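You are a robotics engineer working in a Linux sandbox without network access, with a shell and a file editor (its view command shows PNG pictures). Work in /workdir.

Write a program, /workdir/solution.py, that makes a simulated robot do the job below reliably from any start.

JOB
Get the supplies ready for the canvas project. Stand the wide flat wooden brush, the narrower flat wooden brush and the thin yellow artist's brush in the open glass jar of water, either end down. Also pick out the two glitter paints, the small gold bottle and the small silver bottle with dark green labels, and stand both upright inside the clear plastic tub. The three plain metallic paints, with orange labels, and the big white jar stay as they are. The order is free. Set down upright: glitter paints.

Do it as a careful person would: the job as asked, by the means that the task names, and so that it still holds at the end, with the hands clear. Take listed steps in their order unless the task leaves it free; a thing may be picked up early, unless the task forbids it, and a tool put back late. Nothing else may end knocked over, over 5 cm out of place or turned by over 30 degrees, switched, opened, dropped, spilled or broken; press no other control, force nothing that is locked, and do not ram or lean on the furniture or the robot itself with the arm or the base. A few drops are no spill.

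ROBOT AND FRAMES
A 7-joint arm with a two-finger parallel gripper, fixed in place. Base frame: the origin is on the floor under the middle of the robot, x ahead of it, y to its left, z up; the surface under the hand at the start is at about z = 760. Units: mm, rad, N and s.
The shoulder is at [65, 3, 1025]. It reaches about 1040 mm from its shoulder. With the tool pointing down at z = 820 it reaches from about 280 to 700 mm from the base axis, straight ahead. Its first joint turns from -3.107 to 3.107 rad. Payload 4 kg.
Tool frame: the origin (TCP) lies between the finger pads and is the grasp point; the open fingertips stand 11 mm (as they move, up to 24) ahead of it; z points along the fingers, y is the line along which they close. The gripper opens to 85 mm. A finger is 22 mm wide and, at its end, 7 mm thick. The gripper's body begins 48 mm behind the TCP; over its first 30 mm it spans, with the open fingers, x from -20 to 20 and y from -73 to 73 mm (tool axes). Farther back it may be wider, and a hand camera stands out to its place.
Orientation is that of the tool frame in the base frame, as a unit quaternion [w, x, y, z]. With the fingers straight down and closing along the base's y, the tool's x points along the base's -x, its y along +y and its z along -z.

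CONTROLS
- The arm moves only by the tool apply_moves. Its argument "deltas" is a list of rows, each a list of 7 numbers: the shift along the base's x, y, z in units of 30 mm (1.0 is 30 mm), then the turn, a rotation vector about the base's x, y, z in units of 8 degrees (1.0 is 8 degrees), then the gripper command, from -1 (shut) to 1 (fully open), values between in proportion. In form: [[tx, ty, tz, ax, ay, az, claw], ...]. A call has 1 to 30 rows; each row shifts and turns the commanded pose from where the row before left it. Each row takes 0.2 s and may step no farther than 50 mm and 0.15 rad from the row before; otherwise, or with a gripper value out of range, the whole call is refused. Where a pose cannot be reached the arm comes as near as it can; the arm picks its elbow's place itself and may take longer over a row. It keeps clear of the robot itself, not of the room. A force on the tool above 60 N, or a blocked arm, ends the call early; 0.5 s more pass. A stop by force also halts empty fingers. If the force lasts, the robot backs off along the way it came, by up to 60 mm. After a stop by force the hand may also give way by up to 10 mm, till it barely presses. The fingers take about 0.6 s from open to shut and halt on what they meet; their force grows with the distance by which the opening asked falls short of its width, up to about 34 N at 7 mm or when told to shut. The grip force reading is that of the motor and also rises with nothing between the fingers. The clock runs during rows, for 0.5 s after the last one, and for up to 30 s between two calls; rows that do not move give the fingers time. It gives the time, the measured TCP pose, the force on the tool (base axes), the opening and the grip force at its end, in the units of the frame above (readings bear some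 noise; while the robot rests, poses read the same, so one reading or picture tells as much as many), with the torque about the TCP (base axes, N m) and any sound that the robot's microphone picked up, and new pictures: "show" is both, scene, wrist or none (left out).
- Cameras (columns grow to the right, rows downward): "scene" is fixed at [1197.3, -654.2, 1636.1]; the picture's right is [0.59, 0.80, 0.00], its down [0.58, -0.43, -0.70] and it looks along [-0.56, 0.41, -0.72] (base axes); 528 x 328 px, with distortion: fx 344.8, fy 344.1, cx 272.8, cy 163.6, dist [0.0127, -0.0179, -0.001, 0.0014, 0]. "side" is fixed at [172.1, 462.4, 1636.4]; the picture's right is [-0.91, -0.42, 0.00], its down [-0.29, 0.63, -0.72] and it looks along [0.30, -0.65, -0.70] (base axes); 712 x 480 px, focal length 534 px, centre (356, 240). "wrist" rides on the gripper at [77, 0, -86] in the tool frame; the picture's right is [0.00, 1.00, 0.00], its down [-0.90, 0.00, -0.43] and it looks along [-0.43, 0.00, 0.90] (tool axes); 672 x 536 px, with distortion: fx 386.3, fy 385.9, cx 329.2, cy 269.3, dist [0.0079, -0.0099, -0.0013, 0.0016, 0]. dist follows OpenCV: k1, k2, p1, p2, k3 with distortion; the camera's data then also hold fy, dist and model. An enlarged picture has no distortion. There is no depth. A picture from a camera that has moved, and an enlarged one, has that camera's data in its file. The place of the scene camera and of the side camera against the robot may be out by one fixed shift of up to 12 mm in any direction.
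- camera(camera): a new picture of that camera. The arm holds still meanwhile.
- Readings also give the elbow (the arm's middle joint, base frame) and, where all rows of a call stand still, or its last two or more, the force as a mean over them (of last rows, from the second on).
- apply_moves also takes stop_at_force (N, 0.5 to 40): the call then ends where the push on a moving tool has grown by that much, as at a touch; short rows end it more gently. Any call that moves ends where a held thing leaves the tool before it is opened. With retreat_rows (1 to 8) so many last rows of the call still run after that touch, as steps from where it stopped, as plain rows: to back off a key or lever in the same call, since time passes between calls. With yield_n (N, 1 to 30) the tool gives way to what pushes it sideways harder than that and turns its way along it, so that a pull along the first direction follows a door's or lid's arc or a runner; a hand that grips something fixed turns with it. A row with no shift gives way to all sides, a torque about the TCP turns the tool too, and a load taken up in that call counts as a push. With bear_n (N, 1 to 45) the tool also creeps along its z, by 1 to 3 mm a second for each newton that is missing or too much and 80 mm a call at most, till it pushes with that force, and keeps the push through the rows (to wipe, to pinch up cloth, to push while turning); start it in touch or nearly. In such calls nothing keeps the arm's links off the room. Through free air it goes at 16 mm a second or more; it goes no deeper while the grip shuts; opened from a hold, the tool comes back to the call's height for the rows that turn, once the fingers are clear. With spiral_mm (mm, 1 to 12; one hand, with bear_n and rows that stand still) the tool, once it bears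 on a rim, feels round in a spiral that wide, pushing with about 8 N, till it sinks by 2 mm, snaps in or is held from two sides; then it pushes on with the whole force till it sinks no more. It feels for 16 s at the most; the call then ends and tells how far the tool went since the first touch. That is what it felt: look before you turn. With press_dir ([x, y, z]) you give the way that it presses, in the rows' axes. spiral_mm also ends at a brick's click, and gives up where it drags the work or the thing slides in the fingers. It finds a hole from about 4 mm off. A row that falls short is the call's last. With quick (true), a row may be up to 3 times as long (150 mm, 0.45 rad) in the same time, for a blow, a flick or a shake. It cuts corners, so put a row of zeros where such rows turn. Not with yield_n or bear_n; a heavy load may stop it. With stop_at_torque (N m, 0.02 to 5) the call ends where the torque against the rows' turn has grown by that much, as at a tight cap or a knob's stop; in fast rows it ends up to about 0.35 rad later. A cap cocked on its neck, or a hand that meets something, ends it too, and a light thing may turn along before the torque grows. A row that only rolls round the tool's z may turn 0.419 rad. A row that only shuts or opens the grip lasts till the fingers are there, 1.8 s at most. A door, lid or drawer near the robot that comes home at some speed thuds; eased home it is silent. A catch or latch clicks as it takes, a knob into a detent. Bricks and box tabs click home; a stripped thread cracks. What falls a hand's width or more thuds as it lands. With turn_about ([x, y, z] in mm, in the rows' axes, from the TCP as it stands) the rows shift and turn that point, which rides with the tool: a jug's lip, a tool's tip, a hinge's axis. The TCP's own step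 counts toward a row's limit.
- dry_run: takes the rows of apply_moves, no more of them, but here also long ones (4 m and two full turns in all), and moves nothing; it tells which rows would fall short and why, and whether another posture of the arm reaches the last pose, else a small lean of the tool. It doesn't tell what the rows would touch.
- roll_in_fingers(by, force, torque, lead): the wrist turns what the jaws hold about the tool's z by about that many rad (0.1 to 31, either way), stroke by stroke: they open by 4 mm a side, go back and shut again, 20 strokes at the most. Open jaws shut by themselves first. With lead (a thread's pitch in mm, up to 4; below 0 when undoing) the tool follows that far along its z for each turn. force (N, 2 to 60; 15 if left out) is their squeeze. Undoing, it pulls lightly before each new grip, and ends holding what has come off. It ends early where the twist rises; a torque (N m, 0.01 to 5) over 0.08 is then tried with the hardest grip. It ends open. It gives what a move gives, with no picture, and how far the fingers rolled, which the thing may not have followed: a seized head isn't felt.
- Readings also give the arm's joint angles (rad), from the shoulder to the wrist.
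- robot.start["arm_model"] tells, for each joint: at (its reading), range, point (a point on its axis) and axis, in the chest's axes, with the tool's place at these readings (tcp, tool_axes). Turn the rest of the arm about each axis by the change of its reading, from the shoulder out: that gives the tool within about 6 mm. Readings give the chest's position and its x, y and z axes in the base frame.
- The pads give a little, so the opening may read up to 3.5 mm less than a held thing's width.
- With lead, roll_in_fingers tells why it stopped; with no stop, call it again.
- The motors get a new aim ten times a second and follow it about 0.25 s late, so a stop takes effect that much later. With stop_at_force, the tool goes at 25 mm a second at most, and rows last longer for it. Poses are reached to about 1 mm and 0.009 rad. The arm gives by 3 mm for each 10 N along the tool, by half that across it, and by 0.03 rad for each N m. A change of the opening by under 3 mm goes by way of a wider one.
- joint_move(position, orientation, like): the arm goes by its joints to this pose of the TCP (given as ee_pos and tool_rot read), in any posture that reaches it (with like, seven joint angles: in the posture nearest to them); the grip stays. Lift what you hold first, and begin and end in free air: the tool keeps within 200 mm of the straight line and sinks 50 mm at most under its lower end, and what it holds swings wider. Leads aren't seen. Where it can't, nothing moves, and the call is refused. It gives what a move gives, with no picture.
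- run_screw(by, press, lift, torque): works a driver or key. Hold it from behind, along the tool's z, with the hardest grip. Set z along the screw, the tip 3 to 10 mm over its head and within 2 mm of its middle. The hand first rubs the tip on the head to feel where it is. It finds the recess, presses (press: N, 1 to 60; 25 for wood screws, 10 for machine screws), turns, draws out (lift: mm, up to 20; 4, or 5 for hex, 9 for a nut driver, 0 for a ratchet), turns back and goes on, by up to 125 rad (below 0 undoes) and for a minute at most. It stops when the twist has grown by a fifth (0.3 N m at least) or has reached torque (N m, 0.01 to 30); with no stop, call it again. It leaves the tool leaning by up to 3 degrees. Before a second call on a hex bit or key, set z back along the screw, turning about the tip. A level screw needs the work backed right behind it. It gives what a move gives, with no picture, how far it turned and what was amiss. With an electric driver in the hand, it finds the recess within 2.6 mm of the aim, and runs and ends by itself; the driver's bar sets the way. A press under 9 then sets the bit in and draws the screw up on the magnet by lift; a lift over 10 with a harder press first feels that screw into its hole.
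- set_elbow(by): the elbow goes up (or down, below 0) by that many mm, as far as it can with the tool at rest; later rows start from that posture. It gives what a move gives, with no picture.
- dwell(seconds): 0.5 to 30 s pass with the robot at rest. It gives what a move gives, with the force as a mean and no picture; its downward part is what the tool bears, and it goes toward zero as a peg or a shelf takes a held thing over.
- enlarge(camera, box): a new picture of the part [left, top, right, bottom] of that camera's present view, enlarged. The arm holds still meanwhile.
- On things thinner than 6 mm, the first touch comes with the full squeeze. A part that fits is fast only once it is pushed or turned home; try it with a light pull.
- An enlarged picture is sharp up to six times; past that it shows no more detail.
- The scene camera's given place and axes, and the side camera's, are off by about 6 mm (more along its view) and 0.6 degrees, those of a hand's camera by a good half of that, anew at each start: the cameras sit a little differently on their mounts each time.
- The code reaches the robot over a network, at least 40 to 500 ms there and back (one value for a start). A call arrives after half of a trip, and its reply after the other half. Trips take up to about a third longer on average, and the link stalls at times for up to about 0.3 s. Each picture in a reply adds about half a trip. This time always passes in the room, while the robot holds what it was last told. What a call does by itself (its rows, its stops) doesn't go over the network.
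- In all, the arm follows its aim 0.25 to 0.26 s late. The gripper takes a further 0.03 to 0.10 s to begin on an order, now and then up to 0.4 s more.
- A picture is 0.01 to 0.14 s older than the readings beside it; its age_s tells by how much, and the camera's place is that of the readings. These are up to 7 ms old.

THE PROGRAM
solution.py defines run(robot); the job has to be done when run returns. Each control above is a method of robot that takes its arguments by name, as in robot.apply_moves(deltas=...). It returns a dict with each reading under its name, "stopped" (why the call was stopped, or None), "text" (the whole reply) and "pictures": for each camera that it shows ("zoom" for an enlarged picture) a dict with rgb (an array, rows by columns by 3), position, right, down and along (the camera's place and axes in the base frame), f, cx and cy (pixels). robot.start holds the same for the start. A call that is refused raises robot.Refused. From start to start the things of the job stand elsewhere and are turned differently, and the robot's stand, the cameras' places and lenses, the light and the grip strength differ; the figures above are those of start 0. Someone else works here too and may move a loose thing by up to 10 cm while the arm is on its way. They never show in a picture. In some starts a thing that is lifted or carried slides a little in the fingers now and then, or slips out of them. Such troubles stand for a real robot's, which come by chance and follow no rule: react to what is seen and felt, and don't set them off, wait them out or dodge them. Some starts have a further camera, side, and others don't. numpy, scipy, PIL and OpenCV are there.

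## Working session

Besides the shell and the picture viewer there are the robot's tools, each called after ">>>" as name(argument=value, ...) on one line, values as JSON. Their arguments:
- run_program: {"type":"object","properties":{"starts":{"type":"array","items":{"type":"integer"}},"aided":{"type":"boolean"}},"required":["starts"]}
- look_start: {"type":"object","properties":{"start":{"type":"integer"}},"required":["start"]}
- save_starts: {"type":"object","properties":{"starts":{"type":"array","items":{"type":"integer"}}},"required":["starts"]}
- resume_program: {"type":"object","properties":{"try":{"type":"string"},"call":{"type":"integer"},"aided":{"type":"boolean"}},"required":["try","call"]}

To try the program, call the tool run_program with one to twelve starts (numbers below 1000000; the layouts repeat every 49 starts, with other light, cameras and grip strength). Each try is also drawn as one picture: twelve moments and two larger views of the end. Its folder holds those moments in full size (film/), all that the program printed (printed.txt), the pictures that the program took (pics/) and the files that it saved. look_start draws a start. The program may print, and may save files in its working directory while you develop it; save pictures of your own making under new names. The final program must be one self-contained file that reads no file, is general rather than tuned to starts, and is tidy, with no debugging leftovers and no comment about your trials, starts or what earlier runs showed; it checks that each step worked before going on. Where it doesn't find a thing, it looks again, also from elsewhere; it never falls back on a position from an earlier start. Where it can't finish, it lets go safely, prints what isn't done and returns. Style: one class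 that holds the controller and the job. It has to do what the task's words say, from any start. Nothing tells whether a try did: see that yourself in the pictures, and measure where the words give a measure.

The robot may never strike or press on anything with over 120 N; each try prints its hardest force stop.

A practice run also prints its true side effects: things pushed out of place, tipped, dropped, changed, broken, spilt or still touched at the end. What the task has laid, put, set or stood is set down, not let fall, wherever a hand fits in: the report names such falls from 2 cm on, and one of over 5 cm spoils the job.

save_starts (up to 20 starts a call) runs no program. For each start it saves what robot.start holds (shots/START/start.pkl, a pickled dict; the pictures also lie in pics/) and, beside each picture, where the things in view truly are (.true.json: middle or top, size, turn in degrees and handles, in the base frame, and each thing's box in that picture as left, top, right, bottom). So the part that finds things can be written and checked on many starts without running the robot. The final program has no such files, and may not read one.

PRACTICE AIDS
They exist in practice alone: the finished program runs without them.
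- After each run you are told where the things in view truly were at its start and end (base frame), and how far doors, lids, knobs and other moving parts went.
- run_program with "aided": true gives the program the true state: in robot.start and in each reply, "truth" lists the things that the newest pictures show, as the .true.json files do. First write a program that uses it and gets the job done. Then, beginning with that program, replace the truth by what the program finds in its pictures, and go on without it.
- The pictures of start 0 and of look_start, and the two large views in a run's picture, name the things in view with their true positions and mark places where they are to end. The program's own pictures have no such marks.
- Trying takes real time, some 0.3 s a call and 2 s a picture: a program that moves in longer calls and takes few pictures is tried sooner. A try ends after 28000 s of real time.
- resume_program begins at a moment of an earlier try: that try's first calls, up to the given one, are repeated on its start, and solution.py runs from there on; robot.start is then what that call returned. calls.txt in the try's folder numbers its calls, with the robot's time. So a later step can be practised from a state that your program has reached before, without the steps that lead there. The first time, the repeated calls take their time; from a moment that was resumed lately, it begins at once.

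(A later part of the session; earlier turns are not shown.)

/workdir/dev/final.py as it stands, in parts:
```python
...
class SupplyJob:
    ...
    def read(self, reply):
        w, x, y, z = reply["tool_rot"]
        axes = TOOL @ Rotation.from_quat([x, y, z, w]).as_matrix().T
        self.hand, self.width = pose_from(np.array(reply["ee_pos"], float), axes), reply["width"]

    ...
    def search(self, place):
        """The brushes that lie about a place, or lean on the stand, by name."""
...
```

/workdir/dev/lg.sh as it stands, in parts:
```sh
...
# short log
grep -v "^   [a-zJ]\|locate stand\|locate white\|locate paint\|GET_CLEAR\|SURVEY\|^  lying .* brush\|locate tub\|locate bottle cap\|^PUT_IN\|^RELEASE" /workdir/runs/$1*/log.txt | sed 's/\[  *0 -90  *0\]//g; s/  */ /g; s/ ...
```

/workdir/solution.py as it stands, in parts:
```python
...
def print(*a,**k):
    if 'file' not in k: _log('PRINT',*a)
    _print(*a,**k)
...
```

```bash
cd /workdir; for d in runs/031*; do echo $(basename $d) $(grep -A4 -m1 "^PICK narrow" $d/log.txt | tail -3 | sed 's/.*err/err/; s/ q \[[^]]*\]//; s/ g .* t [0-9.]*//; s/{.*}//' | cut -c1-60) $(grep "^PICK narrow" $d/log.txt | tail -1 | grep -o "room [0-9.]* open [0-9]*"); done; for s in 1031 1048; do grep -B5 "PRINT Setback" runs/031_start$s/log.txt | sed 's/  */ /g; s/ q \[[^]]*\]//' | cut -c1-130; done
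cp dev/final.py solution.py; python - <<'E'
import ast,re,collections
s=open('/workdir/solution.py').read(); t=ast.parse(s)
words=collections.Counter(re.findall(r'[A-Za-z_]\w*',s))
for n in ast.walk(t):
    if isinstance(n,(ast.FunctionDef,ast.ClassDef)) and words[n.name]<2: print('unused def',n.name)
    if isinstance(n,ast.FunctionDef):
        st={x.id for x in ast.walk(n) if isinstance(x,ast.Name) and isinstance(x.ctx,ast.Store)}|{a.arg for a in n.args.args}
        ld={x.id for x in ast.walk(n) if isinstance(x,ast.Name) and isinstance(x.ctx,ast.Load)}
        if st-ld-{'_','self'}: print(n.name,st-ld-{'_','self'})
for n in t.body:
    if isinstance(n,ast.Assign):
        for x in ast.walk(n.targets[0]):
            if isinstance(x,ast.Name) and words[x.id]<2: print('unused',x.id)
print([l for l in s.split('\n') if re.search(r'open\(|truth|pickle|trial|debug',l)], max(map(len,s.split('\n'))))
E
```

```text
031_start1031 err [-0.6 0.6 -0.3] w 23.7 err [-0.8 0.5 -0.6] w 18.7 err [ 0.6 -0.1 -0.1] w 18.7 room 10.9 open 32
031_start1036 err [-1.6 0.8 1.6] w 23.2 stopped in row 10: the force on err [ 0.2 -1.2 0.2] w 23.2 err [ 0.2 -1. 0.2] w 18.9 room 8.9 open 32
031_start1044 err [-2.3 0.5 2.1] w 23.2 stopped in row 11: the force on err [0.2 0.2 0.2] w 23.2 err [0.1 0.1 0.2] w 18.0 room 9.2 open 32
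031_start1045 err [-0.4 0.3 1.9] w 23.3 stopped in row 11: the force on err [-0.8 0.1 0.4] w 23.3 err [-0.8 0.1 0.4] w 19.5 room 8.4 open 32
031_start1048 err [ 0.9 -0.2 -0.5] w 22.9 err [-0.2 -0.7 -0.4] w 19.2 err [-0.1 -0.7 -0.5] w 19.2 room 10.6 open 32
031_start1053 err [-1. -0.5 2.3] w 23.7 stopped in row 11: the force on err [0.1 0.2 0.4] w 23.7 err [0.1 0.1 0.6] w 19.1 room 9.3 open 32
031_start1055 err [-1. 1.2 1.9] w 23.6 stopped in row 11: the force on err [-0.9 -0.7 0.4] w 23.6 err [-0.7 -0.5 0.4] w 19.1 room 8.7 open 32
031_start1058 err [-1.5 -0.5 3.1] w 23.1 stopped in row 11: the force on err [0.4 0.2 0.3] w 23.1 err [0.5 0.2 0.5] w 19.2 room 8.3 open 32
 locate bottle cap [848.7 148.5 872. ] [ -2 -90 0] [0.86, 0.53]
PICK paint bottle [849.9 147.4 872. ] [ 0 -90 0] room 15.4 open 38 hold [39. 1.05 13. ] hand [843.5 146.3 922.3] [ 10 -30 0]
 mv [843.5 146.3 952.3] [ 10 -30 0] err [0.7 2.1 0.2] w 37.6 g 0.0 t 454.9 {'stop_at_force': 6} 
 mv [843.5 146.3 922.3] [ 10 -30 0] err [ 0.7 1.1 -0.5] w 37.6 g 0.1 t 457.8 {'stop_at_force': 3} 
 mv [843.5 146.3 922.3] [ 10 -30 0] err [ 0.7 0.9 -0.3] w 28.3 g 21.6 t 459.0 
PRINT Setback: the paint bottle slipped out of the fingers
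 locate bottle cap [865.6 42.9 872. ] [ 0 -90 0] [0.99, 0.99]
PICK paint bottle [864.3 42.6 872. ] [ 0 -90 0] room 7.9 open 38 hold [39. 0.87 13. ] hand [857.6 47.7 921. ] [-37 -40 0]
 mv [857.6 47.7 951. ] [-37 -40 0] err [0.2 0. 0. ] w 38.5 g 0.0 t 440.6 {'stop_at_force': 6} 
 mv [857.6 47.7 921. ] [-37 -40 0] err [0.4 0. 0.1] w 38.5 g 0.0 t 443.4 {'stop_at_force': 3} 
 mv [857.6 47.7 921. ] [-37 -40 0] err [ 0.3 -0.2 0.7] w 28.5 g 44.8 t 444.6 
PRINT Setback: the paint bottle slipped out of the fingers
unused def __init__
['        trials = poses[:, None] + steps', '        scores = match(shape, trials, views, max(0.7, blur * shrink))', '        poses = trials[np.arange(len(poses)), scores.argmax(1)]'] 119
```

>>> run_program(starts=[30,31,32,33,34,35,36,37,38,39,40,41])

```text
start 30: the program ran to its end; ended at 586 s after 330 calls; force stops 0; side effects: none; picture: runs/032_start30/film.png
truly, at the start (base frame, mm): wide chip brush middle [686.0, -132.0, 803.0], turned -10.0 degrees; rinsing jar middle [264.0, -180.0, 817.0], turned -66.0 degrees; round display stand middle [904.0, -66.0, 794.0], turned -90.0 degrees; narrow chip brush middle [682.0, -88.0, 806.0], turned -6.0 degrees; yellow artist brush middle [675.0, -64.0, 802.0], turned 0.0 degrees; gold glitter paint bottle middle [865.0, 43.0, 867.0], turned -93.0 degrees; clear mixing tub middle [843.0, -67.0, 854.0], turned -90.0 degrees; silver glitter paint bottle middle [889.0, 12.0, 867.0], turned -76.0 degrees; drop cloth middle [643.0, -91.0, 763.0]; zip bag middle [723.0, 32.0, 789.0]
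truly, at the end (base frame, mm): wide chip brush middle [255.0, -198.0, 852.0], turned 62.0 degrees; rinsing jar middle [264.0, -180.0, 817.0], turned -66.0 degrees; round display stand middle [904.0, -66.0, 794.0], turned -90.0 degrees; narrow chip brush middle [258.0, -190.0, 851.0], turned 62.0 degrees; yellow artist brush middle [269.0, -179.0, 847.0], turned 64.0 degrees; gold glitter paint bottle middle [866.0, -69.0, 871.0], turned -60.0 degrees; clear mixing tub middle [843.0, -67.0, 854.0], turned -90.0 degrees; silver glitter paint bottle middle [822.0, -65.0, 871.0], turned -56.0 degrees; silver glitter paint flip lid middle [822.0, -65.0, 923.0], turned to -0.0 degrees (shut 0.0, open 150.0); black bottle cap middle [822.0, -65.0, 912.0], turned -56.0 degrees; gold glitter paint flip lid middle [866.0, -69.0, 923.0], turned to -0.0 degrees (shut 0.0, open 150.0); black bottle cap middle [866.0, -69.0, 912.0], turned -60.0 degrees; brown jar lid middle [961.0, -40.0, 945.0], turned -89.0 degrees; gold paint flip lid middle [911.0, -122.0, 919.0], turned to -0.0 degrees (shut 0.0, open 150.0); black bottle cap middle [911.0, -122.0, 908.0], turned -98.0 degrees; base paint jar middle [961.0, -40.0, 885.0], turned -89.0 degrees
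truly, parts that move: pearl paint flip lid turns from 0 (shut) to 150 (open) degrees: -0 at the start, -0 to -0 on the way, -0 at the end; gold paint flip lid turns from 0 (shut) to 150 (open) degrees: -0 at the start, -0 to -0 on the way, -0 at the end; silver paint flip lid turns from 0 (shut) to 150 (open) degrees: -0 at the start, -0 to -0 on the way, -0 at the end; silver glitter paint flip lid turns from 0 (shut) to 150 (open) degrees: -0 at the start, -0 to -0 on the way, -0 at the end; gold glitter paint flip lid turns from 0 (shut) to 150 (open) degrees: -0 at the start, -0 to -0 on the way, -0 at the end
Done.

start 31: the program ran to its end; ended at 549 s after 330 calls; force stops 0; side effects: none; picture: runs/032_start31/film.png
truly, at the start (base frame, mm): wide chip brush middle [686.0, -32.0, 803.0], turned -10.0 degrees; rinsing jar middle [388.0, -336.0, 817.0], turned -5.0 degrees; round display stand middle [904.0, 34.0, 794.0], turned -90.0 degrees; narrow chip brush middle [682.0, 12.0, 806.0], turned -6.0 degrees; yellow artist brush middle [675.0, 36.0, 802.0], turned 0.0 degrees; gold glitter paint bottle middle [865.0, 143.0, 867.0], turned -93.0 degrees; clear mixing tub middle [843.0, 33.0, 854.0], turned -90.0 degrees; silver glitter paint bottle middle [889.0, 112.0, 867.0], turned -76.0 degrees
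truly, at the end (base frame, mm): wide chip brush middle [384.0, -356.0, 852.0], turned 80.0 degrees; rinsing jar middle [388.0, -336.0, 817.0], turned -6.0 degrees; round display stand middle [904.0, 34.0, 794.0], turned -90.0 degrees; narrow chip brush middle [385.0, -347.0, 851.0], turned 80.0 degrees; yellow artist brush middle [388.0, -332.0, 847.0], turned 79.0 degrees; gold glitter paint bottle middle [864.0, 34.0, 871.0], turned -55.0 degrees; clear mixing tub middle [843.0, 33.0, 854.0], turned -90.0 degrees; silver glitter paint bottle middle [821.0, 33.0, 871.0], turned -56.0 degrees; silver glitter paint flip lid middle [821.0, 33.0, 923.0], turned to -0.0 degrees (shut 0.0, open 150.0); black bottle cap middle [821.0, 33.0, 912.0], turned -56.0 degrees; gold glitter paint flip lid middle [864.0, 34.0, 923.0], turned to -0.0 degrees (shut 0.0, open 150.0); black bottle cap middle [864.0, 34.0, 912.0], turned -55.0 degrees; brown jar lid middle [961.0, 60.0, 945.0], turned -89.0 degrees; gold paint flip lid middle [911.0, -22.0, 919.0], turned to -0.0 degrees (shut 0.0, open 150.0); black bottle cap middle [911.0, -22.0, 908.0], turned -98.0 degrees; pearl paint flip lid middle [885.0, -68.0, 919.0], turned to -0.0 degrees (shut 0.0, open 150.0)
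truly, parts that move: pearl paint flip lid turns from 0 (shut) to 150 (open) degrees: -0 at the start, -0 to -0 on the way, -0 at the end; gold paint flip lid turns from 0 (shut) to 150 (open) degrees: -0 at the start, -0 to -0 on the way, -0 at the end; silver paint flip lid turns from 0 (shut) to 150 (open) degrees: -0 at the start, -0 to -0 on the way, -0 at the end; silver glitter paint flip lid turns from 0 (shut) to 150 (open) degrees: -0 at the start, -0 to -0 on the way, -0 at the end; gold glitter paint flip lid turns from 0 (shut) to 150 (open) degrees: -0 at the start, -0 to -0 on the way, -0 at the end
Done.

start 32: the program ran to its end; ended at 543 s after 330 calls; force stops 0; side effects: none; picture: runs/032_start32/film.png
truly, at the start (base frame, mm): wide chip brush middle [686.0, -132.0, 803.0], turned -10.0 degrees; rinsing jar middle [404.0, -62.0, 817.0], turned -107.0 degrees; round display stand middle [904.0, -66.0, 794.0], turned -90.0 degrees; narrow chip brush middle [682.0, -88.0, 806.0], turned -6.0 degrees; yellow artist brush middle [675.0, -64.0, 802.0], turned 0.0 degrees; gold glitter paint bottle middle [865.0, 43.0, 867.0], turned -93.0 degrees; clear mixing tub middle [843.0, -67.0, 854.0], turned -90.0 degrees; silver glitter paint bottle middle [889.0, 12.0, 867.0], turned -76.0 degrees
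truly, at the end (base frame, mm): wide chip brush middle [407.0, -82.0, 852.0], turned 101.0 degrees; rinsing jar middle [404.0, -62.0, 817.0], turned -107.0 degrees; round display stand middle [904.0, -66.0, 794.0], turned -90.0 degrees; narrow chip brush middle [406.0, -73.0, 851.0], turned 100.0 degrees; yellow artist brush middle [407.0, -58.0, 847.0], turned 102.0 degrees; gold glitter paint bottle middle [866.0, -67.0, 871.0], turned -60.0 degrees; clear mixing tub middle [843.0, -67.0, 854.0], turned -90.0 degrees; silver glitter paint bottle middle [823.0, -66.0, 871.0], turned -56.0 degrees; silver glitter paint flip lid middle [823.0, -66.0, 923.0], turned to -0.0 degrees (shut 0.0, open 150.0); black bottle cap middle [823.0, -66.0, 912.0], turned -56.0 degrees; gold glitter paint flip lid middle [865.0, -68.0, 923.0], turned to -0.0 degrees (shut 0.0, open 150.0); black bottle cap middle [866.0, -67.0, 912.0], turned -60.0 degrees; brown jar lid middle [961.0, -40.0, 945.0], turned -89.0 degrees; gold paint flip lid middle [911.0, -122.0, 919.0], turned to -0.0 degrees (shut 0.0, open 150.0); black bottle cap middle [911.0, -122.0, 908.0], turned -98.0 degrees; base paint jar middle [961.0, -40.0, 885.0], turned -89.0 degrees
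truly, parts that move: pearl paint flip lid turns from 0 (shut) to 150 (open) degrees: -0 at the start, -0 to -0 on the way, -0 at the end; gold paint flip lid turns from 0 (shut) to 150 (open) degrees: -0 at the start, -0 to -0 on the way, -0 at the end; silver paint flip lid turns from 0 (shut) to 150 (open) degrees: -0 at the start, -0 to -0 on the way, -0 at the end; silver glitter paint flip lid turns from 0 (shut) to 150 (open) degrees: -0 at the start, -0 to -0 on the way, -0 at the end; gold glitter paint flip lid turns from 0 (shut) to 150 (open) degrees: -0 at the start, -0 to -0 on the way, -0 at the end
Done.

start 33: the program ran to its end; ended at 625 s after 330 calls; force stops 0; side effects: none; picture: runs/032_start33/film.png
truly, at the start (base frame, mm): wide chip brush middle [686.0, -132.0, 803.0], turned -10.0 degrees; rinsing jar middle [366.0, -435.0, 817.0], turned -145.0 degrees; round display stand middle [904.0, -66.0, 794.0], turned -90.0 degrees; narrow chip brush middle [682.0, -88.0, 806.0], turned -6.0 degrees; yellow artist brush middle [675.0, -64.0, 802.0], turned 0.0 degrees; gold glitter paint bottle middle [865.0, 43.0, 867.0], turned -93.0 degrees; clear mixing tub middle [843.0, -67.0, 854.0], turned -90.0 degrees; silver glitter paint bottle middle [889.0, 12.0, 867.0], turned -76.0 degrees
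truly, at the end (base frame, mm): wide chip brush middle [361.0, -455.0, 852.0], turned 76.0 degrees; rinsing jar middle [366.0, -435.0, 817.0], turned -145.0 degrees; round display stand middle [904.0, -66.0, 794.0], turned -90.0 degrees; narrow chip brush middle [363.0, -446.0, 852.0], turned 75.0 degrees; yellow artist brush middle [370.0, -432.0, 847.0], turned 80.0 degrees; gold glitter paint bottle middle [865.0, -68.0, 871.0], turned -60.0 degrees; clear mixing tub middle [843.0, -67.0, 854.0], turned -90.0 degrees; silver glitter paint bottle middle [822.0, -64.0, 871.0], turned -56.0 degrees; silver glitter paint flip lid middle [822.0, -64.0, 923.0], turned to -0.0 degrees (shut 0.0, open 150.0); black bottle cap middle [822.0, -64.0, 912.0], turned -56.0 degrees; gold glitter paint flip lid middle [865.0, -68.0, 923.0], turned to -0.0 degrees (shut 0.0, open 150.0); black bottle cap middle [865.0, -68.0, 912.0], turned -60.0 degrees; brown jar lid middle [961.0, -40.0, 945.0], turned -89.0 degrees; gold paint flip lid middle [911.0, -122.0, 919.0], turned to -0.0 degrees (shut 0.0, open 150.0); black bottle cap middle [911.0, -122.0, 908.0], turned -98.0 degrees; base paint jar middle [961.0, -40.0, 885.0], turned -89.0 degrees
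truly, parts that move: pearl paint flip lid turns from 0 (shut) to 150 (open) degrees: -0 at the start, -0 to -0 on the way, -0 at the end; gold paint flip lid turns from 0 (shut) to 150 (open) degrees: -0 at the start, -0 to -0 on the way, -0 at the end; silver paint flip lid turns from 0 (shut) to 150 (open) degrees: -0 at the start, -0 to -0 on the way, -0 at the end; silver glitter paint flip lid turns from 0 (shut) to 150 (open) degrees: -0 at the start, -0 to -0 on the way, -0 at the end; gold glitter paint flip lid turns from 0 (shut) to 150 (open) degrees: -0 at the start, -0 to -0 on the way, -0 at the end
Done.

start 34: the program ran to its end; ended at 614 s after 340 calls; force stops 0; side effects: none; picture: runs/032_start34/film.png
truly, at the start (base frame, mm): wide chip brush middle [686.0, -32.0, 803.0], turned -10.0 degrees; rinsing jar middle [312.0, -292.0, 817.0], turned 166.0 degrees; round display stand middle [904.0, 34.0, 794.0], turned -90.0 degrees; narrow chip brush middle [682.0, 12.0, 806.0], turned -6.0 degrees; yellow artist brush middle [675.0, 36.0, 802.0], turned 0.0 degrees; gold glitter paint bottle middle [865.0, 143.0, 867.0], turned -93.0 degrees; clear mixing tub middle [843.0, 33.0, 854.0], turned -90.0 degrees; silver glitter paint bottle middle [889.0, 112.0, 867.0], turned -76.0 degrees
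truly, at the end (base frame, mm): wide chip brush middle [302.0, -310.0, 852.0], turned 60.0 degrees; rinsing jar middle [312.0, -292.0, 817.0], turned 166.0 degrees; round display stand middle [904.0, 35.0, 794.0], turned -90.0 degrees; narrow chip brush middle [306.0, -302.0, 851.0], turned 60.0 degrees; yellow artist brush middle [314.0, -289.0, 847.0], turned 60.0 degrees; gold glitter paint bottle middle [867.0, 35.0, 871.0], turned -55.0 degrees; clear mixing tub middle [843.0, 33.0, 854.0], turned -90.0 degrees; silver glitter paint bottle middle [822.0, 32.0, 871.0], turned -56.0 degrees; silver glitter paint flip lid middle [822.0, 32.0, 923.0], turned to -0.0 degrees (shut 0.0, open 150.0); black bottle cap middle [822.0, 32.0, 912.0], turned -56.0 degrees; gold glitter paint flip lid middle [866.0, 35.0, 923.0], turned to -0.0 degrees (shut 0.0, open 150.0); black bottle cap middle [867.0, 35.0, 912.0], turned -55.0 degrees; brown jar lid middle [961.0, 60.0, 945.0], turned -89.0 degrees; gold paint flip lid middle [911.0, -22.0, 919.0], turned to -0.0 degrees (shut 0.0, open 150.0); black bottle cap middle [911.0, -22.0, 908.0], turned -98.0 degrees; pearl paint flip lid middle [885.0, -68.0, 919.0], turned to -0.0 degrees (shut 0.0, open 150.0)
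truly, parts that move: pearl paint flip lid turns from 0 (shut) to 150 (open) degrees: -0 at the start, -0 to -0 on the way, -0 at the end; gold paint flip lid turns from 0 (shut) to 150 (open) degrees: -0 at the start, -0 to -0 on the way, -0 at the end; silver paint flip lid turns from 0 (shut) to 150 (open) degrees: -0 at the start, -0 to -0 on the way, -0 at the end; silver glitter paint flip lid turns from 0 (shut) to 150 (open) degrees: -0 at the start, -0 to -0 on the way, -0 at the end; gold glitter paint flip lid turns from 0 (shut) to 150 (open) degrees: -0 at the start, -0 to -0 on the way, -0 at the end
Done.

start 35: the program ran to its end; ended at 582 s after 330 calls; force stops 0; side effects: none; picture: runs/032_start35/film.png
truly, at the start (base frame, mm): wide chip brush middle [686.0, -132.0, 803.0], turned -10.0 degrees; rinsing jar middle [266.0, -327.0, 817.0], turned 175.0 degrees; round display stand middle [904.0, -66.0, 794.0], turned -90.0 degrees; narrow chip brush middle [682.0, -88.0, 806.0], turned -6.0 degrees; yellow artist brush middle [675.0, -64.0, 802.0], turned 0.0 degrees; gold glitter paint bottle middle [865.0, 43.0, 867.0], turned -93.0 degrees; clear mixing tub middle [843.0, -67.0, 854.0], turned -90.0 degrees; silver glitter paint bottle middle [889.0, 12.0, 867.0], turned -76.0 degrees
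truly, at the end (base frame, mm): wide chip brush middle [256.0, -345.0, 852.0], turned 57.0 degrees; rinsing jar middle [266.0, -327.0, 817.0], turned 175.0 degrees; round display stand middle [904.0, -66.0, 794.0], turned -90.0 degrees; narrow chip brush middle [258.0, -336.0, 851.0], turned 59.0 degrees; yellow artist brush middle [266.0, -323.0, 847.0], turned 55.0 degrees; gold glitter paint bottle middle [866.0, -68.0, 871.0], turned -60.0 degrees; clear mixing tub middle [843.0, -67.0, 854.0], turned -90.0 degrees; silver glitter paint bottle middle [822.0, -65.0, 871.0], turned -66.0 degrees; silver glitter paint flip lid middle [821.0, -65.0, 923.0], turned to -0.0 degrees (shut 0.0, open 150.0); black bottle cap middle [822.0, -65.0, 912.0], turned -66.0 degrees; gold glitter paint flip lid middle [866.0, -68.0, 923.0], turned to -0.0 degrees (shut 0.0, open 150.0); black bottle cap middle [866.0, -68.0, 912.0], turned -60.0 degrees; brown jar lid middle [961.0, -40.0, 945.0], turned -89.0 degrees; gold paint flip lid middle [911.0, -122.0, 919.0], turned to -0.0 degrees (shut 0.0, open 150.0); black bottle cap middle [911.0, -122.0, 908.0], turned -98.0 degrees; base paint jar middle [961.0, -40.0, 885.0], turned -89.0 degrees
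truly, parts that move: pearl paint flip lid turns from 0 (shut) to 150 (open) degrees: -0 at the start, -0 to -0 on the way, -0 at the end; gold paint flip lid turns from 0 (shut) to 150 (open) degrees: -0 at the start, -0 to -0 on the way, -0 at the end; silver paint flip lid turns from 0 (shut) to 150 (open) degrees: -0 at the start, -0 to -0 on the way, -0 at the end; silver glitter paint flip lid turns from 0 (shut) to 150 (open) degrees: -0 at the start, -0 to 0.1 on the way, -0 at the end; gold glitter paint flip lid turns from 0 (shut) to 150 (open) degrees: -0 at the start, -0 to -0 on the way, -0 at the end
Done.

start 36: the program ran to its end; ended at 581 s after 340 calls; force stops 0; side effects: none; picture: runs/032_start36/film.png
truly, at the start (base frame, mm): wide chip brush middle [686.0, -132.0, 803.0], turned -10.0 degrees; rinsing jar middle [256.0, -153.0, 817.0], turned -9.0 degrees; round display stand middle [904.0, -66.0, 794.0], turned -90.0 degrees; narrow chip brush middle [682.0, -88.0, 806.0], turned -6.0 degrees; yellow artist brush middle [675.0, -64.0, 802.0], turned 0.0 degrees; gold glitter paint bottle middle [865.0, 43.0, 867.0], turned -93.0 degrees; clear mixing tub middle [843.0, -67.0, 854.0], turned -90.0 degrees; silver glitter paint bottle middle [961.0, 45.0, 867.0], turned 90.0 degrees
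truly, at the end (base frame, mm): wide chip brush middle [245.0, -170.0, 852.0], turned 60.0 degrees; rinsing jar middle [256.0, -153.0, 817.0], turned -9.0 degrees; round display stand middle [904.0, -66.0, 794.0], turned -90.0 degrees; narrow chip brush middle [251.0, -163.0, 852.0], turned 60.0 degrees; yellow artist brush middle [261.0, -152.0, 848.0], turned 65.0 degrees; gold glitter paint bottle middle [865.0, -68.0, 871.0], turned -101.0 degrees; clear mixing tub middle [843.0, -67.0, 854.0], turned -90.0 degrees; silver glitter paint bottle middle [822.0, -66.0, 871.0], turned 117.0 degrees; silver glitter paint flip lid middle [823.0, -66.0, 923.0], turned to -0.0 degrees (shut 0.0, open 150.0); black bottle cap middle [822.0, -66.0, 912.0], turned 117.0 degrees; gold glitter paint flip lid middle [865.0, -68.0, 923.0], turned to -0.0 degrees (shut 0.0, open 150.0); black bottle cap middle [865.0, -68.0, 912.0], turned -101.0 degrees; brown jar lid middle [961.0, -40.0, 945.0], turned -89.0 degrees; gold paint flip lid middle [911.0, -122.0, 919.0], turned to -0.0 degrees (shut 0.0, open 150.0); black bottle cap middle [911.0, -122.0, 908.0], turned -98.0 degrees; base paint jar middle [961.0, -40.0, 885.0], turned -89.0 degrees
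truly, parts that move: pearl paint flip lid turns from 0 (shut) to 150 (open) degrees: -0 at the start, -0 to -0 on the way, -0 at the end; gold paint flip lid turns from 0 (shut) to 150 (open) degrees: -0 at the start, -0 to -0 on the way, -0 at the end; silver paint flip lid turns from 0 (shut) to 150 (open) degrees: -0 at the start, -0 to -0 on the way, -0 at the end; gold glitter paint flip lid turns from 0 (shut) to 150 (open) degrees: -0 at the start, -0 to -0 on the way, -0 at the end; silver glitter paint flip lid turns from 0 (shut) to 150 (open) degrees: -0 at the start, -0 to -0 on the way, -0 at the end
Done.

start 37: the program ran to its end; ended at 631 s after 329 calls; force stops 0; side effects: none; picture: runs/032_start37/film.png
truly, at the start (base frame, mm): wide chip brush middle [686.0, -132.0, 803.0], turned -10.0 degrees; rinsing jar middle [277.0, -261.0, 817.0], turned -113.0 degrees; round display stand middle [904.0, -66.0, 794.0], turned -90.0 degrees; narrow chip brush middle [682.0, -88.0, 806.0], turned -6.0 degrees; yellow artist brush middle [675.0, -64.0, 802.0], turned 0.0 degrees; gold glitter paint bottle middle [865.0, 43.0, 867.0], turned -93.0 degrees; clear mixing tub middle [843.0, -67.0, 854.0], turned -90.0 degrees; silver glitter paint bottle middle [889.0, 12.0, 867.0], turned -76.0 degrees
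truly, at the end (base frame, mm): wide chip brush middle [266.0, -279.0, 852.0], turned 59.0 degrees; rinsing jar middle [277.0, -261.0, 817.0], turned -113.0 degrees; round display stand middle [904.0, -66.0, 794.0], turned -90.0 degrees; narrow chip brush middle [270.0, -270.0, 851.0], turned 59.0 degrees; yellow artist brush middle [277.0, -257.0, 847.0], turned 58.0 degrees; gold glitter paint bottle middle [866.0, -69.0, 871.0], turned -61.0 degrees; clear mixing tub middle [843.0, -67.0, 854.0], turned -90.0 degrees; silver glitter paint bottle middle [822.0, -65.0, 871.0], turned -56.0 degrees; silver glitter paint flip lid middle [822.0, -65.0, 923.0], turned to -0.0 degrees (shut 0.0, open 150.0); black bottle cap middle [822.0, -65.0, 912.0], turned -56.0 degrees; gold glitter paint flip lid middle [866.0, -69.0, 923.0], turned to -0.0 degrees (shut 0.0, open 150.0); black bottle cap middle [866.0, -69.0, 912.0], turned -61.0 degrees; brown jar lid middle [961.0, -40.0, 945.0], turned -89.0 degrees; gold paint flip lid middle [911.0, -122.0, 919.0], turned to -0.0 degrees (shut 0.0, open 150.0); black bottle cap middle [911.0, -122.0, 908.0], turned -98.0 degrees; base paint jar middle [961.0, -40.0, 885.0], turned -89.0 degrees
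truly, parts that move: pearl paint flip lid turns from 0 (shut) to 150 (open) degrees: -0 at the start, -0 to -0 on the way, -0 at the end; gold paint flip lid turns from 0 (shut) to 150 (open) degrees: -0 at the start, -0 to -0 on the way, -0 at the end; silver paint flip lid turns from 0 (shut) to 150 (open) degrees: -0 at the start, -0 to -0 on the way, -0 at the end; silver glitter paint flip lid turns from 0 (shut) to 150 (open) degrees: -0 at the start, -0 to -0 on the way, -0 at the end; gold glitter paint flip lid turns from 0 (shut) to 150 (open) degrees: -0 at the start, -0 to -0 on the way, -0 at the end
Done.

start 38: the program ran to its end; ended at 543 s after 329 calls; force stops 0; side effects: none; picture: runs/032_start38/film.png
truly, at the start (base frame, mm): wide chip brush middle [686.0, -132.0, 803.0], turned -10.0 degrees; rinsing jar middle [289.0, -125.0, 817.0], turned -85.0 degrees; round display stand middle [904.0, -66.0, 794.0], turned -90.0 degrees; narrow chip brush middle [682.0, -88.0, 806.0], turned -6.0 degrees; yellow artist brush middle [675.0, -64.0, 802.0], turned 0.0 degrees; gold glitter paint bottle middle [834.0, 39.0, 867.0], turned 77.0 degrees; clear mixing tub middle [843.0, -67.0, 854.0], turned -90.0 degrees; silver glitter paint bottle middle [889.0, 12.0, 867.0], turned -76.0 degrees
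truly, at the end (base frame, mm): wide chip brush middle [282.0, -144.0, 852.0], turned 74.0 degrees; rinsing jar middle [289.0, -125.0, 817.0], turned -85.0 degrees; round display stand middle [904.0, -66.0, 794.0], turned -90.0 degrees; narrow chip brush middle [285.0, -136.0, 852.0], turned 74.0 degrees; yellow artist brush middle [292.0, -122.0, 847.0], turned 73.0 degrees; gold glitter paint bottle middle [866.0, -69.0, 871.0], turned 70.0 degrees; clear mixing tub middle [843.0, -67.0, 854.0], turned -90.0 degrees; silver glitter paint bottle middle [823.0, -65.0, 871.0], turned -56.0 degrees; silver glitter paint flip lid middle [823.0, -65.0, 923.0], turned to -0.0 degrees (shut 0.0, open 150.0); black bottle cap middle [823.0, -65.0, 912.0], turned -56.0 degrees; gold glitter paint flip lid middle [866.0, -69.0, 923.0], turned to -0.0 degrees (shut 0.0, open 150.0); black bottle cap middle [866.0, -69.0, 912.0], turned 70.0 degrees; brown jar lid middle [961.0, -40.0, 945.0], turned -89.0 degrees; gold paint flip lid middle [911.0, -122.0, 919.0], turned to -0.0 degrees (shut 0.0, open 150.0); black bottle cap middle [911.0, -122.0, 908.0], turned -98.0 degrees; base paint jar middle [961.0, -40.0, 885.0], turned -89.0 degrees
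truly, parts that move: pearl paint flip lid turns from 0 (shut) to 150 (open) degrees: -0 at the start, -0 to -0 on the way, -0 at the end; gold paint flip lid turns from 0 (shut) to 150 (open) degrees: -0 at the start, -0 to -0 on the way, -0 at the end; silver paint flip lid turns from 0 (shut) to 150 (open) degrees: -0 at the start, -0 to -0 on the way, -0 at the end; silver glitter paint flip lid turns from 0 (shut) to 150 (open) degrees: -0 at the start, -0 to -0 on the way, -0 at the end; gold glitter paint flip lid turns from 0 (shut) to 150 (open) degrees: -0 at the start, -0 to -0 on the way, -0 at the end
Done.

start 39: the program ran to its end; ended at 819 s after 367 calls; force stops 0; side effects: none; picture: runs/032_start39/film.png
truly, at the start (base frame, mm): wide chip brush middle [686.0, -132.0, 803.0], turned -10.0 degrees; rinsing jar middle [274.0, -484.0, 817.0], turned 29.0 degrees; round display stand middle [904.0, -66.0, 794.0], turned -90.0 degrees; narrow chip brush middle [682.0, -88.0, 806.0], turned -6.0 degrees; yellow artist brush middle [675.0, -64.0, 802.0], turned 0.0 degrees; gold glitter paint bottle middle [865.0, 43.0, 867.0], turned -93.0 degrees; clear mixing tub middle [843.0, -67.0, 854.0], turned -90.0 degrees; silver glitter paint bottle middle [997.0, -145.0, 867.0], turned 123.0 degrees
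truly, at the end (base frame, mm): wide chip brush middle [267.0, -503.0, 852.0], turned 68.0 degrees; rinsing jar middle [274.0, -484.0, 817.0], turned 29.0 degrees; round display stand middle [904.0, -66.0, 794.0], turned -90.0 degrees; narrow chip brush middle [269.0, -495.0, 851.0], turned 67.0 degrees; yellow artist brush middle [275.0, -481.0, 847.0], turned 67.0 degrees; gold glitter paint bottle middle [859.0, -70.0, 871.0], turned -97.0 degrees; clear mixing tub middle [838.0, -69.0, 854.0], turned -88.0 degrees; silver glitter paint bottle middle [816.0, -67.0, 871.0], turned 89.0 degrees; silver glitter paint flip lid middle [817.0, -67.0, 923.0], turned to -0.0 degrees (shut 0.0, open 150.0); black bottle cap middle [816.0, -67.0, 912.0], turned 89.0 degrees; gold glitter paint flip lid middle [859.0, -70.0, 923.0], turned to -0.0 degrees (shut 0.0, open 150.0); black bottle cap middle [859.0, -70.0, 912.0], turned -97.0 degrees; brown jar lid middle [961.0, -40.0, 945.0], turned -89.0 degrees; gold paint flip lid middle [911.0, -122.0, 919.0], turned to -0.0 degrees (shut 0.0, open 150.0); black bottle cap middle [911.0, -122.0, 908.0], turned -98.0 degrees; base paint jar middle [961.0, -40.0, 885.0], turned -89.0 degrees
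truly, parts that move: pearl paint flip lid turns from 0 (shut) to 150 (open) degrees: -0 at the start, -0 to -0 on the way, -0 at the end; gold paint flip lid turns from 0 (shut) to 150 (open) degrees: -0 at the start, -0 to -0 on the way, -0 at the end; silver paint flip lid turns from 0 (shut) to 150 (open) degrees: -0 at the start, -0 to -0 on the way, -0 at the end; gold glitter paint flip lid turns from 0 (shut) to 150 (open) degrees: -0 at the start, -0 to -0 on the way, -0 at the end; silver glitter paint flip lid turns from 0 (shut) to 150 (open) degrees: -0 at the start, -0 to -0 on the way, -0 at the end
Setback: the paint bottle slipped out of the fingers
Done.

start 40: the program ran to its end; ended at 779 s after 398 calls; force stops 0; side effects: none; picture: runs/032_start40/film.png
truly, at the start (base frame, mm): wide chip brush middle [686.0, -82.0, 803.0], turned -10.0 degrees; rinsing jar middle [343.0, -244.0, 817.0], turned -153.0 degrees; round display stand middle [904.0, -16.0, 794.0], turned -90.0 degrees; narrow chip brush middle [682.0, -38.0, 806.0], turned -6.0 degrees; yellow artist brush middle [675.0, -14.0, 802.0], turned 0.0 degrees; gold glitter paint bottle middle [865.0, 93.0, 867.0], turned -93.0 degrees; clear mixing tub middle [843.0, -17.0, 854.0], turned -90.0 degrees; silver glitter paint bottle middle [889.0, 62.0, 867.0], turned -76.0 degrees; drop cloth middle [643.0, -41.0, 763.0]; zip bag middle [723.0, 82.0, 789.0]; white rag middle [718.0, -201.0, 770.0]; gold glitter paint flip lid middle [865.0, 93.0, 919.0], turned to -0.0 degrees (shut 0.0, open 150.0); pearl paint flip lid middle [885.0, -118.0, 919.0], turned to -0.0 degrees (shut 0.0, open 150.0); black bottle cap middle [865.0, 93.0, 908.0], turned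 -93.0 degrees; black bottle cap middle [886.0, -118.0, 908.0], turned -86.0 degrees
truly, at the end (base frame, mm): wide chip brush middle [336.0, -263.0, 852.0], turned 73.0 degrees; rinsing jar middle [343.0, -244.0, 817.0], turned -153.0 degrees; round display stand middle [904.0, -16.0, 794.0], turned -90.0 degrees; narrow chip brush middle [341.0, -255.0, 851.0], turned 72.0 degrees; yellow artist brush middle [346.0, -241.0, 847.0], turned 71.0 degrees; gold glitter paint bottle middle [867.0, -17.0, 871.0], turned -72.0 degrees; clear mixing tub middle [843.0, -17.0, 854.0], turned -90.0 degrees; silver glitter paint bottle middle [821.0, -17.0, 871.0], turned -46.0 degrees; silver glitter paint flip lid middle [821.0, -17.0, 923.0], turned to -0.0 degrees (shut 0.0, open 150.0); black bottle cap middle [821.0, -17.0, 912.0], turned -46.0 degrees; gold glitter paint flip lid middle [867.0, -17.0, 923.0], turned to -0.0 degrees (shut 0.0, open 150.0); black bottle cap middle [867.0, -17.0, 912.0], turned -72.0 degrees; brown jar lid middle [961.0, 10.0, 945.0], turned -89.0 degrees; gold paint flip lid middle [911.0, -72.0, 919.0], turned to -0.0 degrees (shut 0.0, open 150.0); black bottle cap middle [911.0, -72.0, 908.0], turned -98.0 degrees; base paint jar middle [961.0, 10.0, 885.0], turned -89.0 degrees
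truly, parts that move: gold glitter paint flip lid turns from 0 (shut) to 150 (open) degrees: -0 at the start, -0 to -0 on the way, -0 at the end; pearl paint flip lid turns from 0 (shut) to 150 (open) degrees: -0 at the start, -0 to -0 on the way, -0 at the end; gold paint flip lid turns from 0 (shut) to 150 (open) degrees: -0 at the start, -0 to -0 on the way, -0 at the end; silver paint flip lid turns from 0 (shut) to 150 (open) degrees: -0 at the start, -0 to -0 on the way, -0 at the end; silver glitter paint flip lid turns from 0 (shut) to 150 (open) degrees: -0 at the start, -0 to -0 on the way, -0 at the end
Setback: the paint bottle slipped out of the fingers
Setback: the paint bottle slipped out of the fingers
Done.

start 41: the program ran to its end; ended at 701 s after 365 calls; force stops 0; side effects: none; picture: runs/032_start41/film.png
truly, at the start (base frame, mm): wide chip brush middle [686.0, -132.0, 803.0], turned -10.0 degrees; rinsing jar middle [332.0, -271.0, 817.0], turned 107.0 degrees; round display stand middle [904.0, -66.0, 794.0], turned -90.0 degrees; narrow chip brush middle [682.0, -88.0, 806.0], turned -6.0 degrees; yellow artist brush middle [675.0, -64.0, 802.0], turned 0.0 degrees; gold glitter paint bottle middle [821.0, 38.0, 867.0], turned 99.0 degrees; clear mixing tub middle [843.0, -67.0, 854.0], turned -90.0 degrees; silver glitter paint bottle middle [889.0, 12.0, 867.0], turned -76.0 degrees
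truly, at the end (base frame, mm): wide chip brush middle [327.0, -291.0, 852.0], turned 74.0 degrees; rinsing jar middle [332.0, -271.0, 817.0], turned 107.0 degrees; round display stand middle [904.0, -66.0, 794.0], turned -90.0 degrees; narrow chip brush middle [328.0, -282.0, 851.0], turned 73.0 degrees; yellow artist brush middle [334.0, -268.0, 847.0], turned 72.0 degrees; gold glitter paint bottle middle [865.0, -68.0, 871.0], turned 98.0 degrees; clear mixing tub middle [843.0, -67.0, 854.0], turned -90.0 degrees; silver glitter paint bottle middle [822.0, -63.0, 871.0], turned -56.0 degrees; silver glitter paint flip lid middle [822.0, -63.0, 923.0], turned to -0.0 degrees (shut 0.0, open 150.0); black bottle cap middle [822.0, -63.0, 912.0], turned -56.0 degrees; gold glitter paint flip lid middle [865.0, -68.0, 923.0], turned to -0.0 degrees (shut 0.0, open 150.0); black bottle cap middle [864.0, -68.0, 912.0], turned 98.0 degrees; brown jar lid middle [961.0, -40.0, 945.0], turned -89.0 degrees; gold paint flip lid middle [911.0, -122.0, 919.0], turned to -0.0 degrees (shut 0.0, open 150.0); black bottle cap middle [911.0, -122.0, 908.0], turned -98.0 degrees; base paint jar middle [961.0, -40.0, 885.0], turned -89.0 degrees
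truly, parts that move: pearl paint flip lid turns from 0 (shut) to 150 (open) degrees: -0 at the start, -0 to -0 on the way, -0 at the end; gold paint flip lid turns from 0 (shut) to 150 (open) degrees: -0 at the start, -0 to -0 on the way, -0 at the end; silver paint flip lid turns from 0 (shut) to 150 (open) degrees: -0 at the start, -0 to -0 on the way, -0 at the end; gold glitter paint flip lid turns from 0 (shut) to 150 (open) degrees: -0 at the start, -0 to -0 on the way, -0 at the end; silver glitter paint flip lid turns from 0 (shut) to 150 (open) degrees: -0 at the start, -0 to -0 on the way, -0 at the end
Setback: the paint bottle slipped out of the fingers
Done.
```

```bash
cd /workdir; cmp solution.py dev/final.py && echo same; wc -l solution.py; ls runs | tail -15
```

```text
same
1241 solution.py
031_start1053
031_start1055
031_start1058
032_start30
032_start31
032_start32
032_start33
032_start34
032_start35
032_start36
032_start37
032_start38
032_start39
032_start40
032_start41
```

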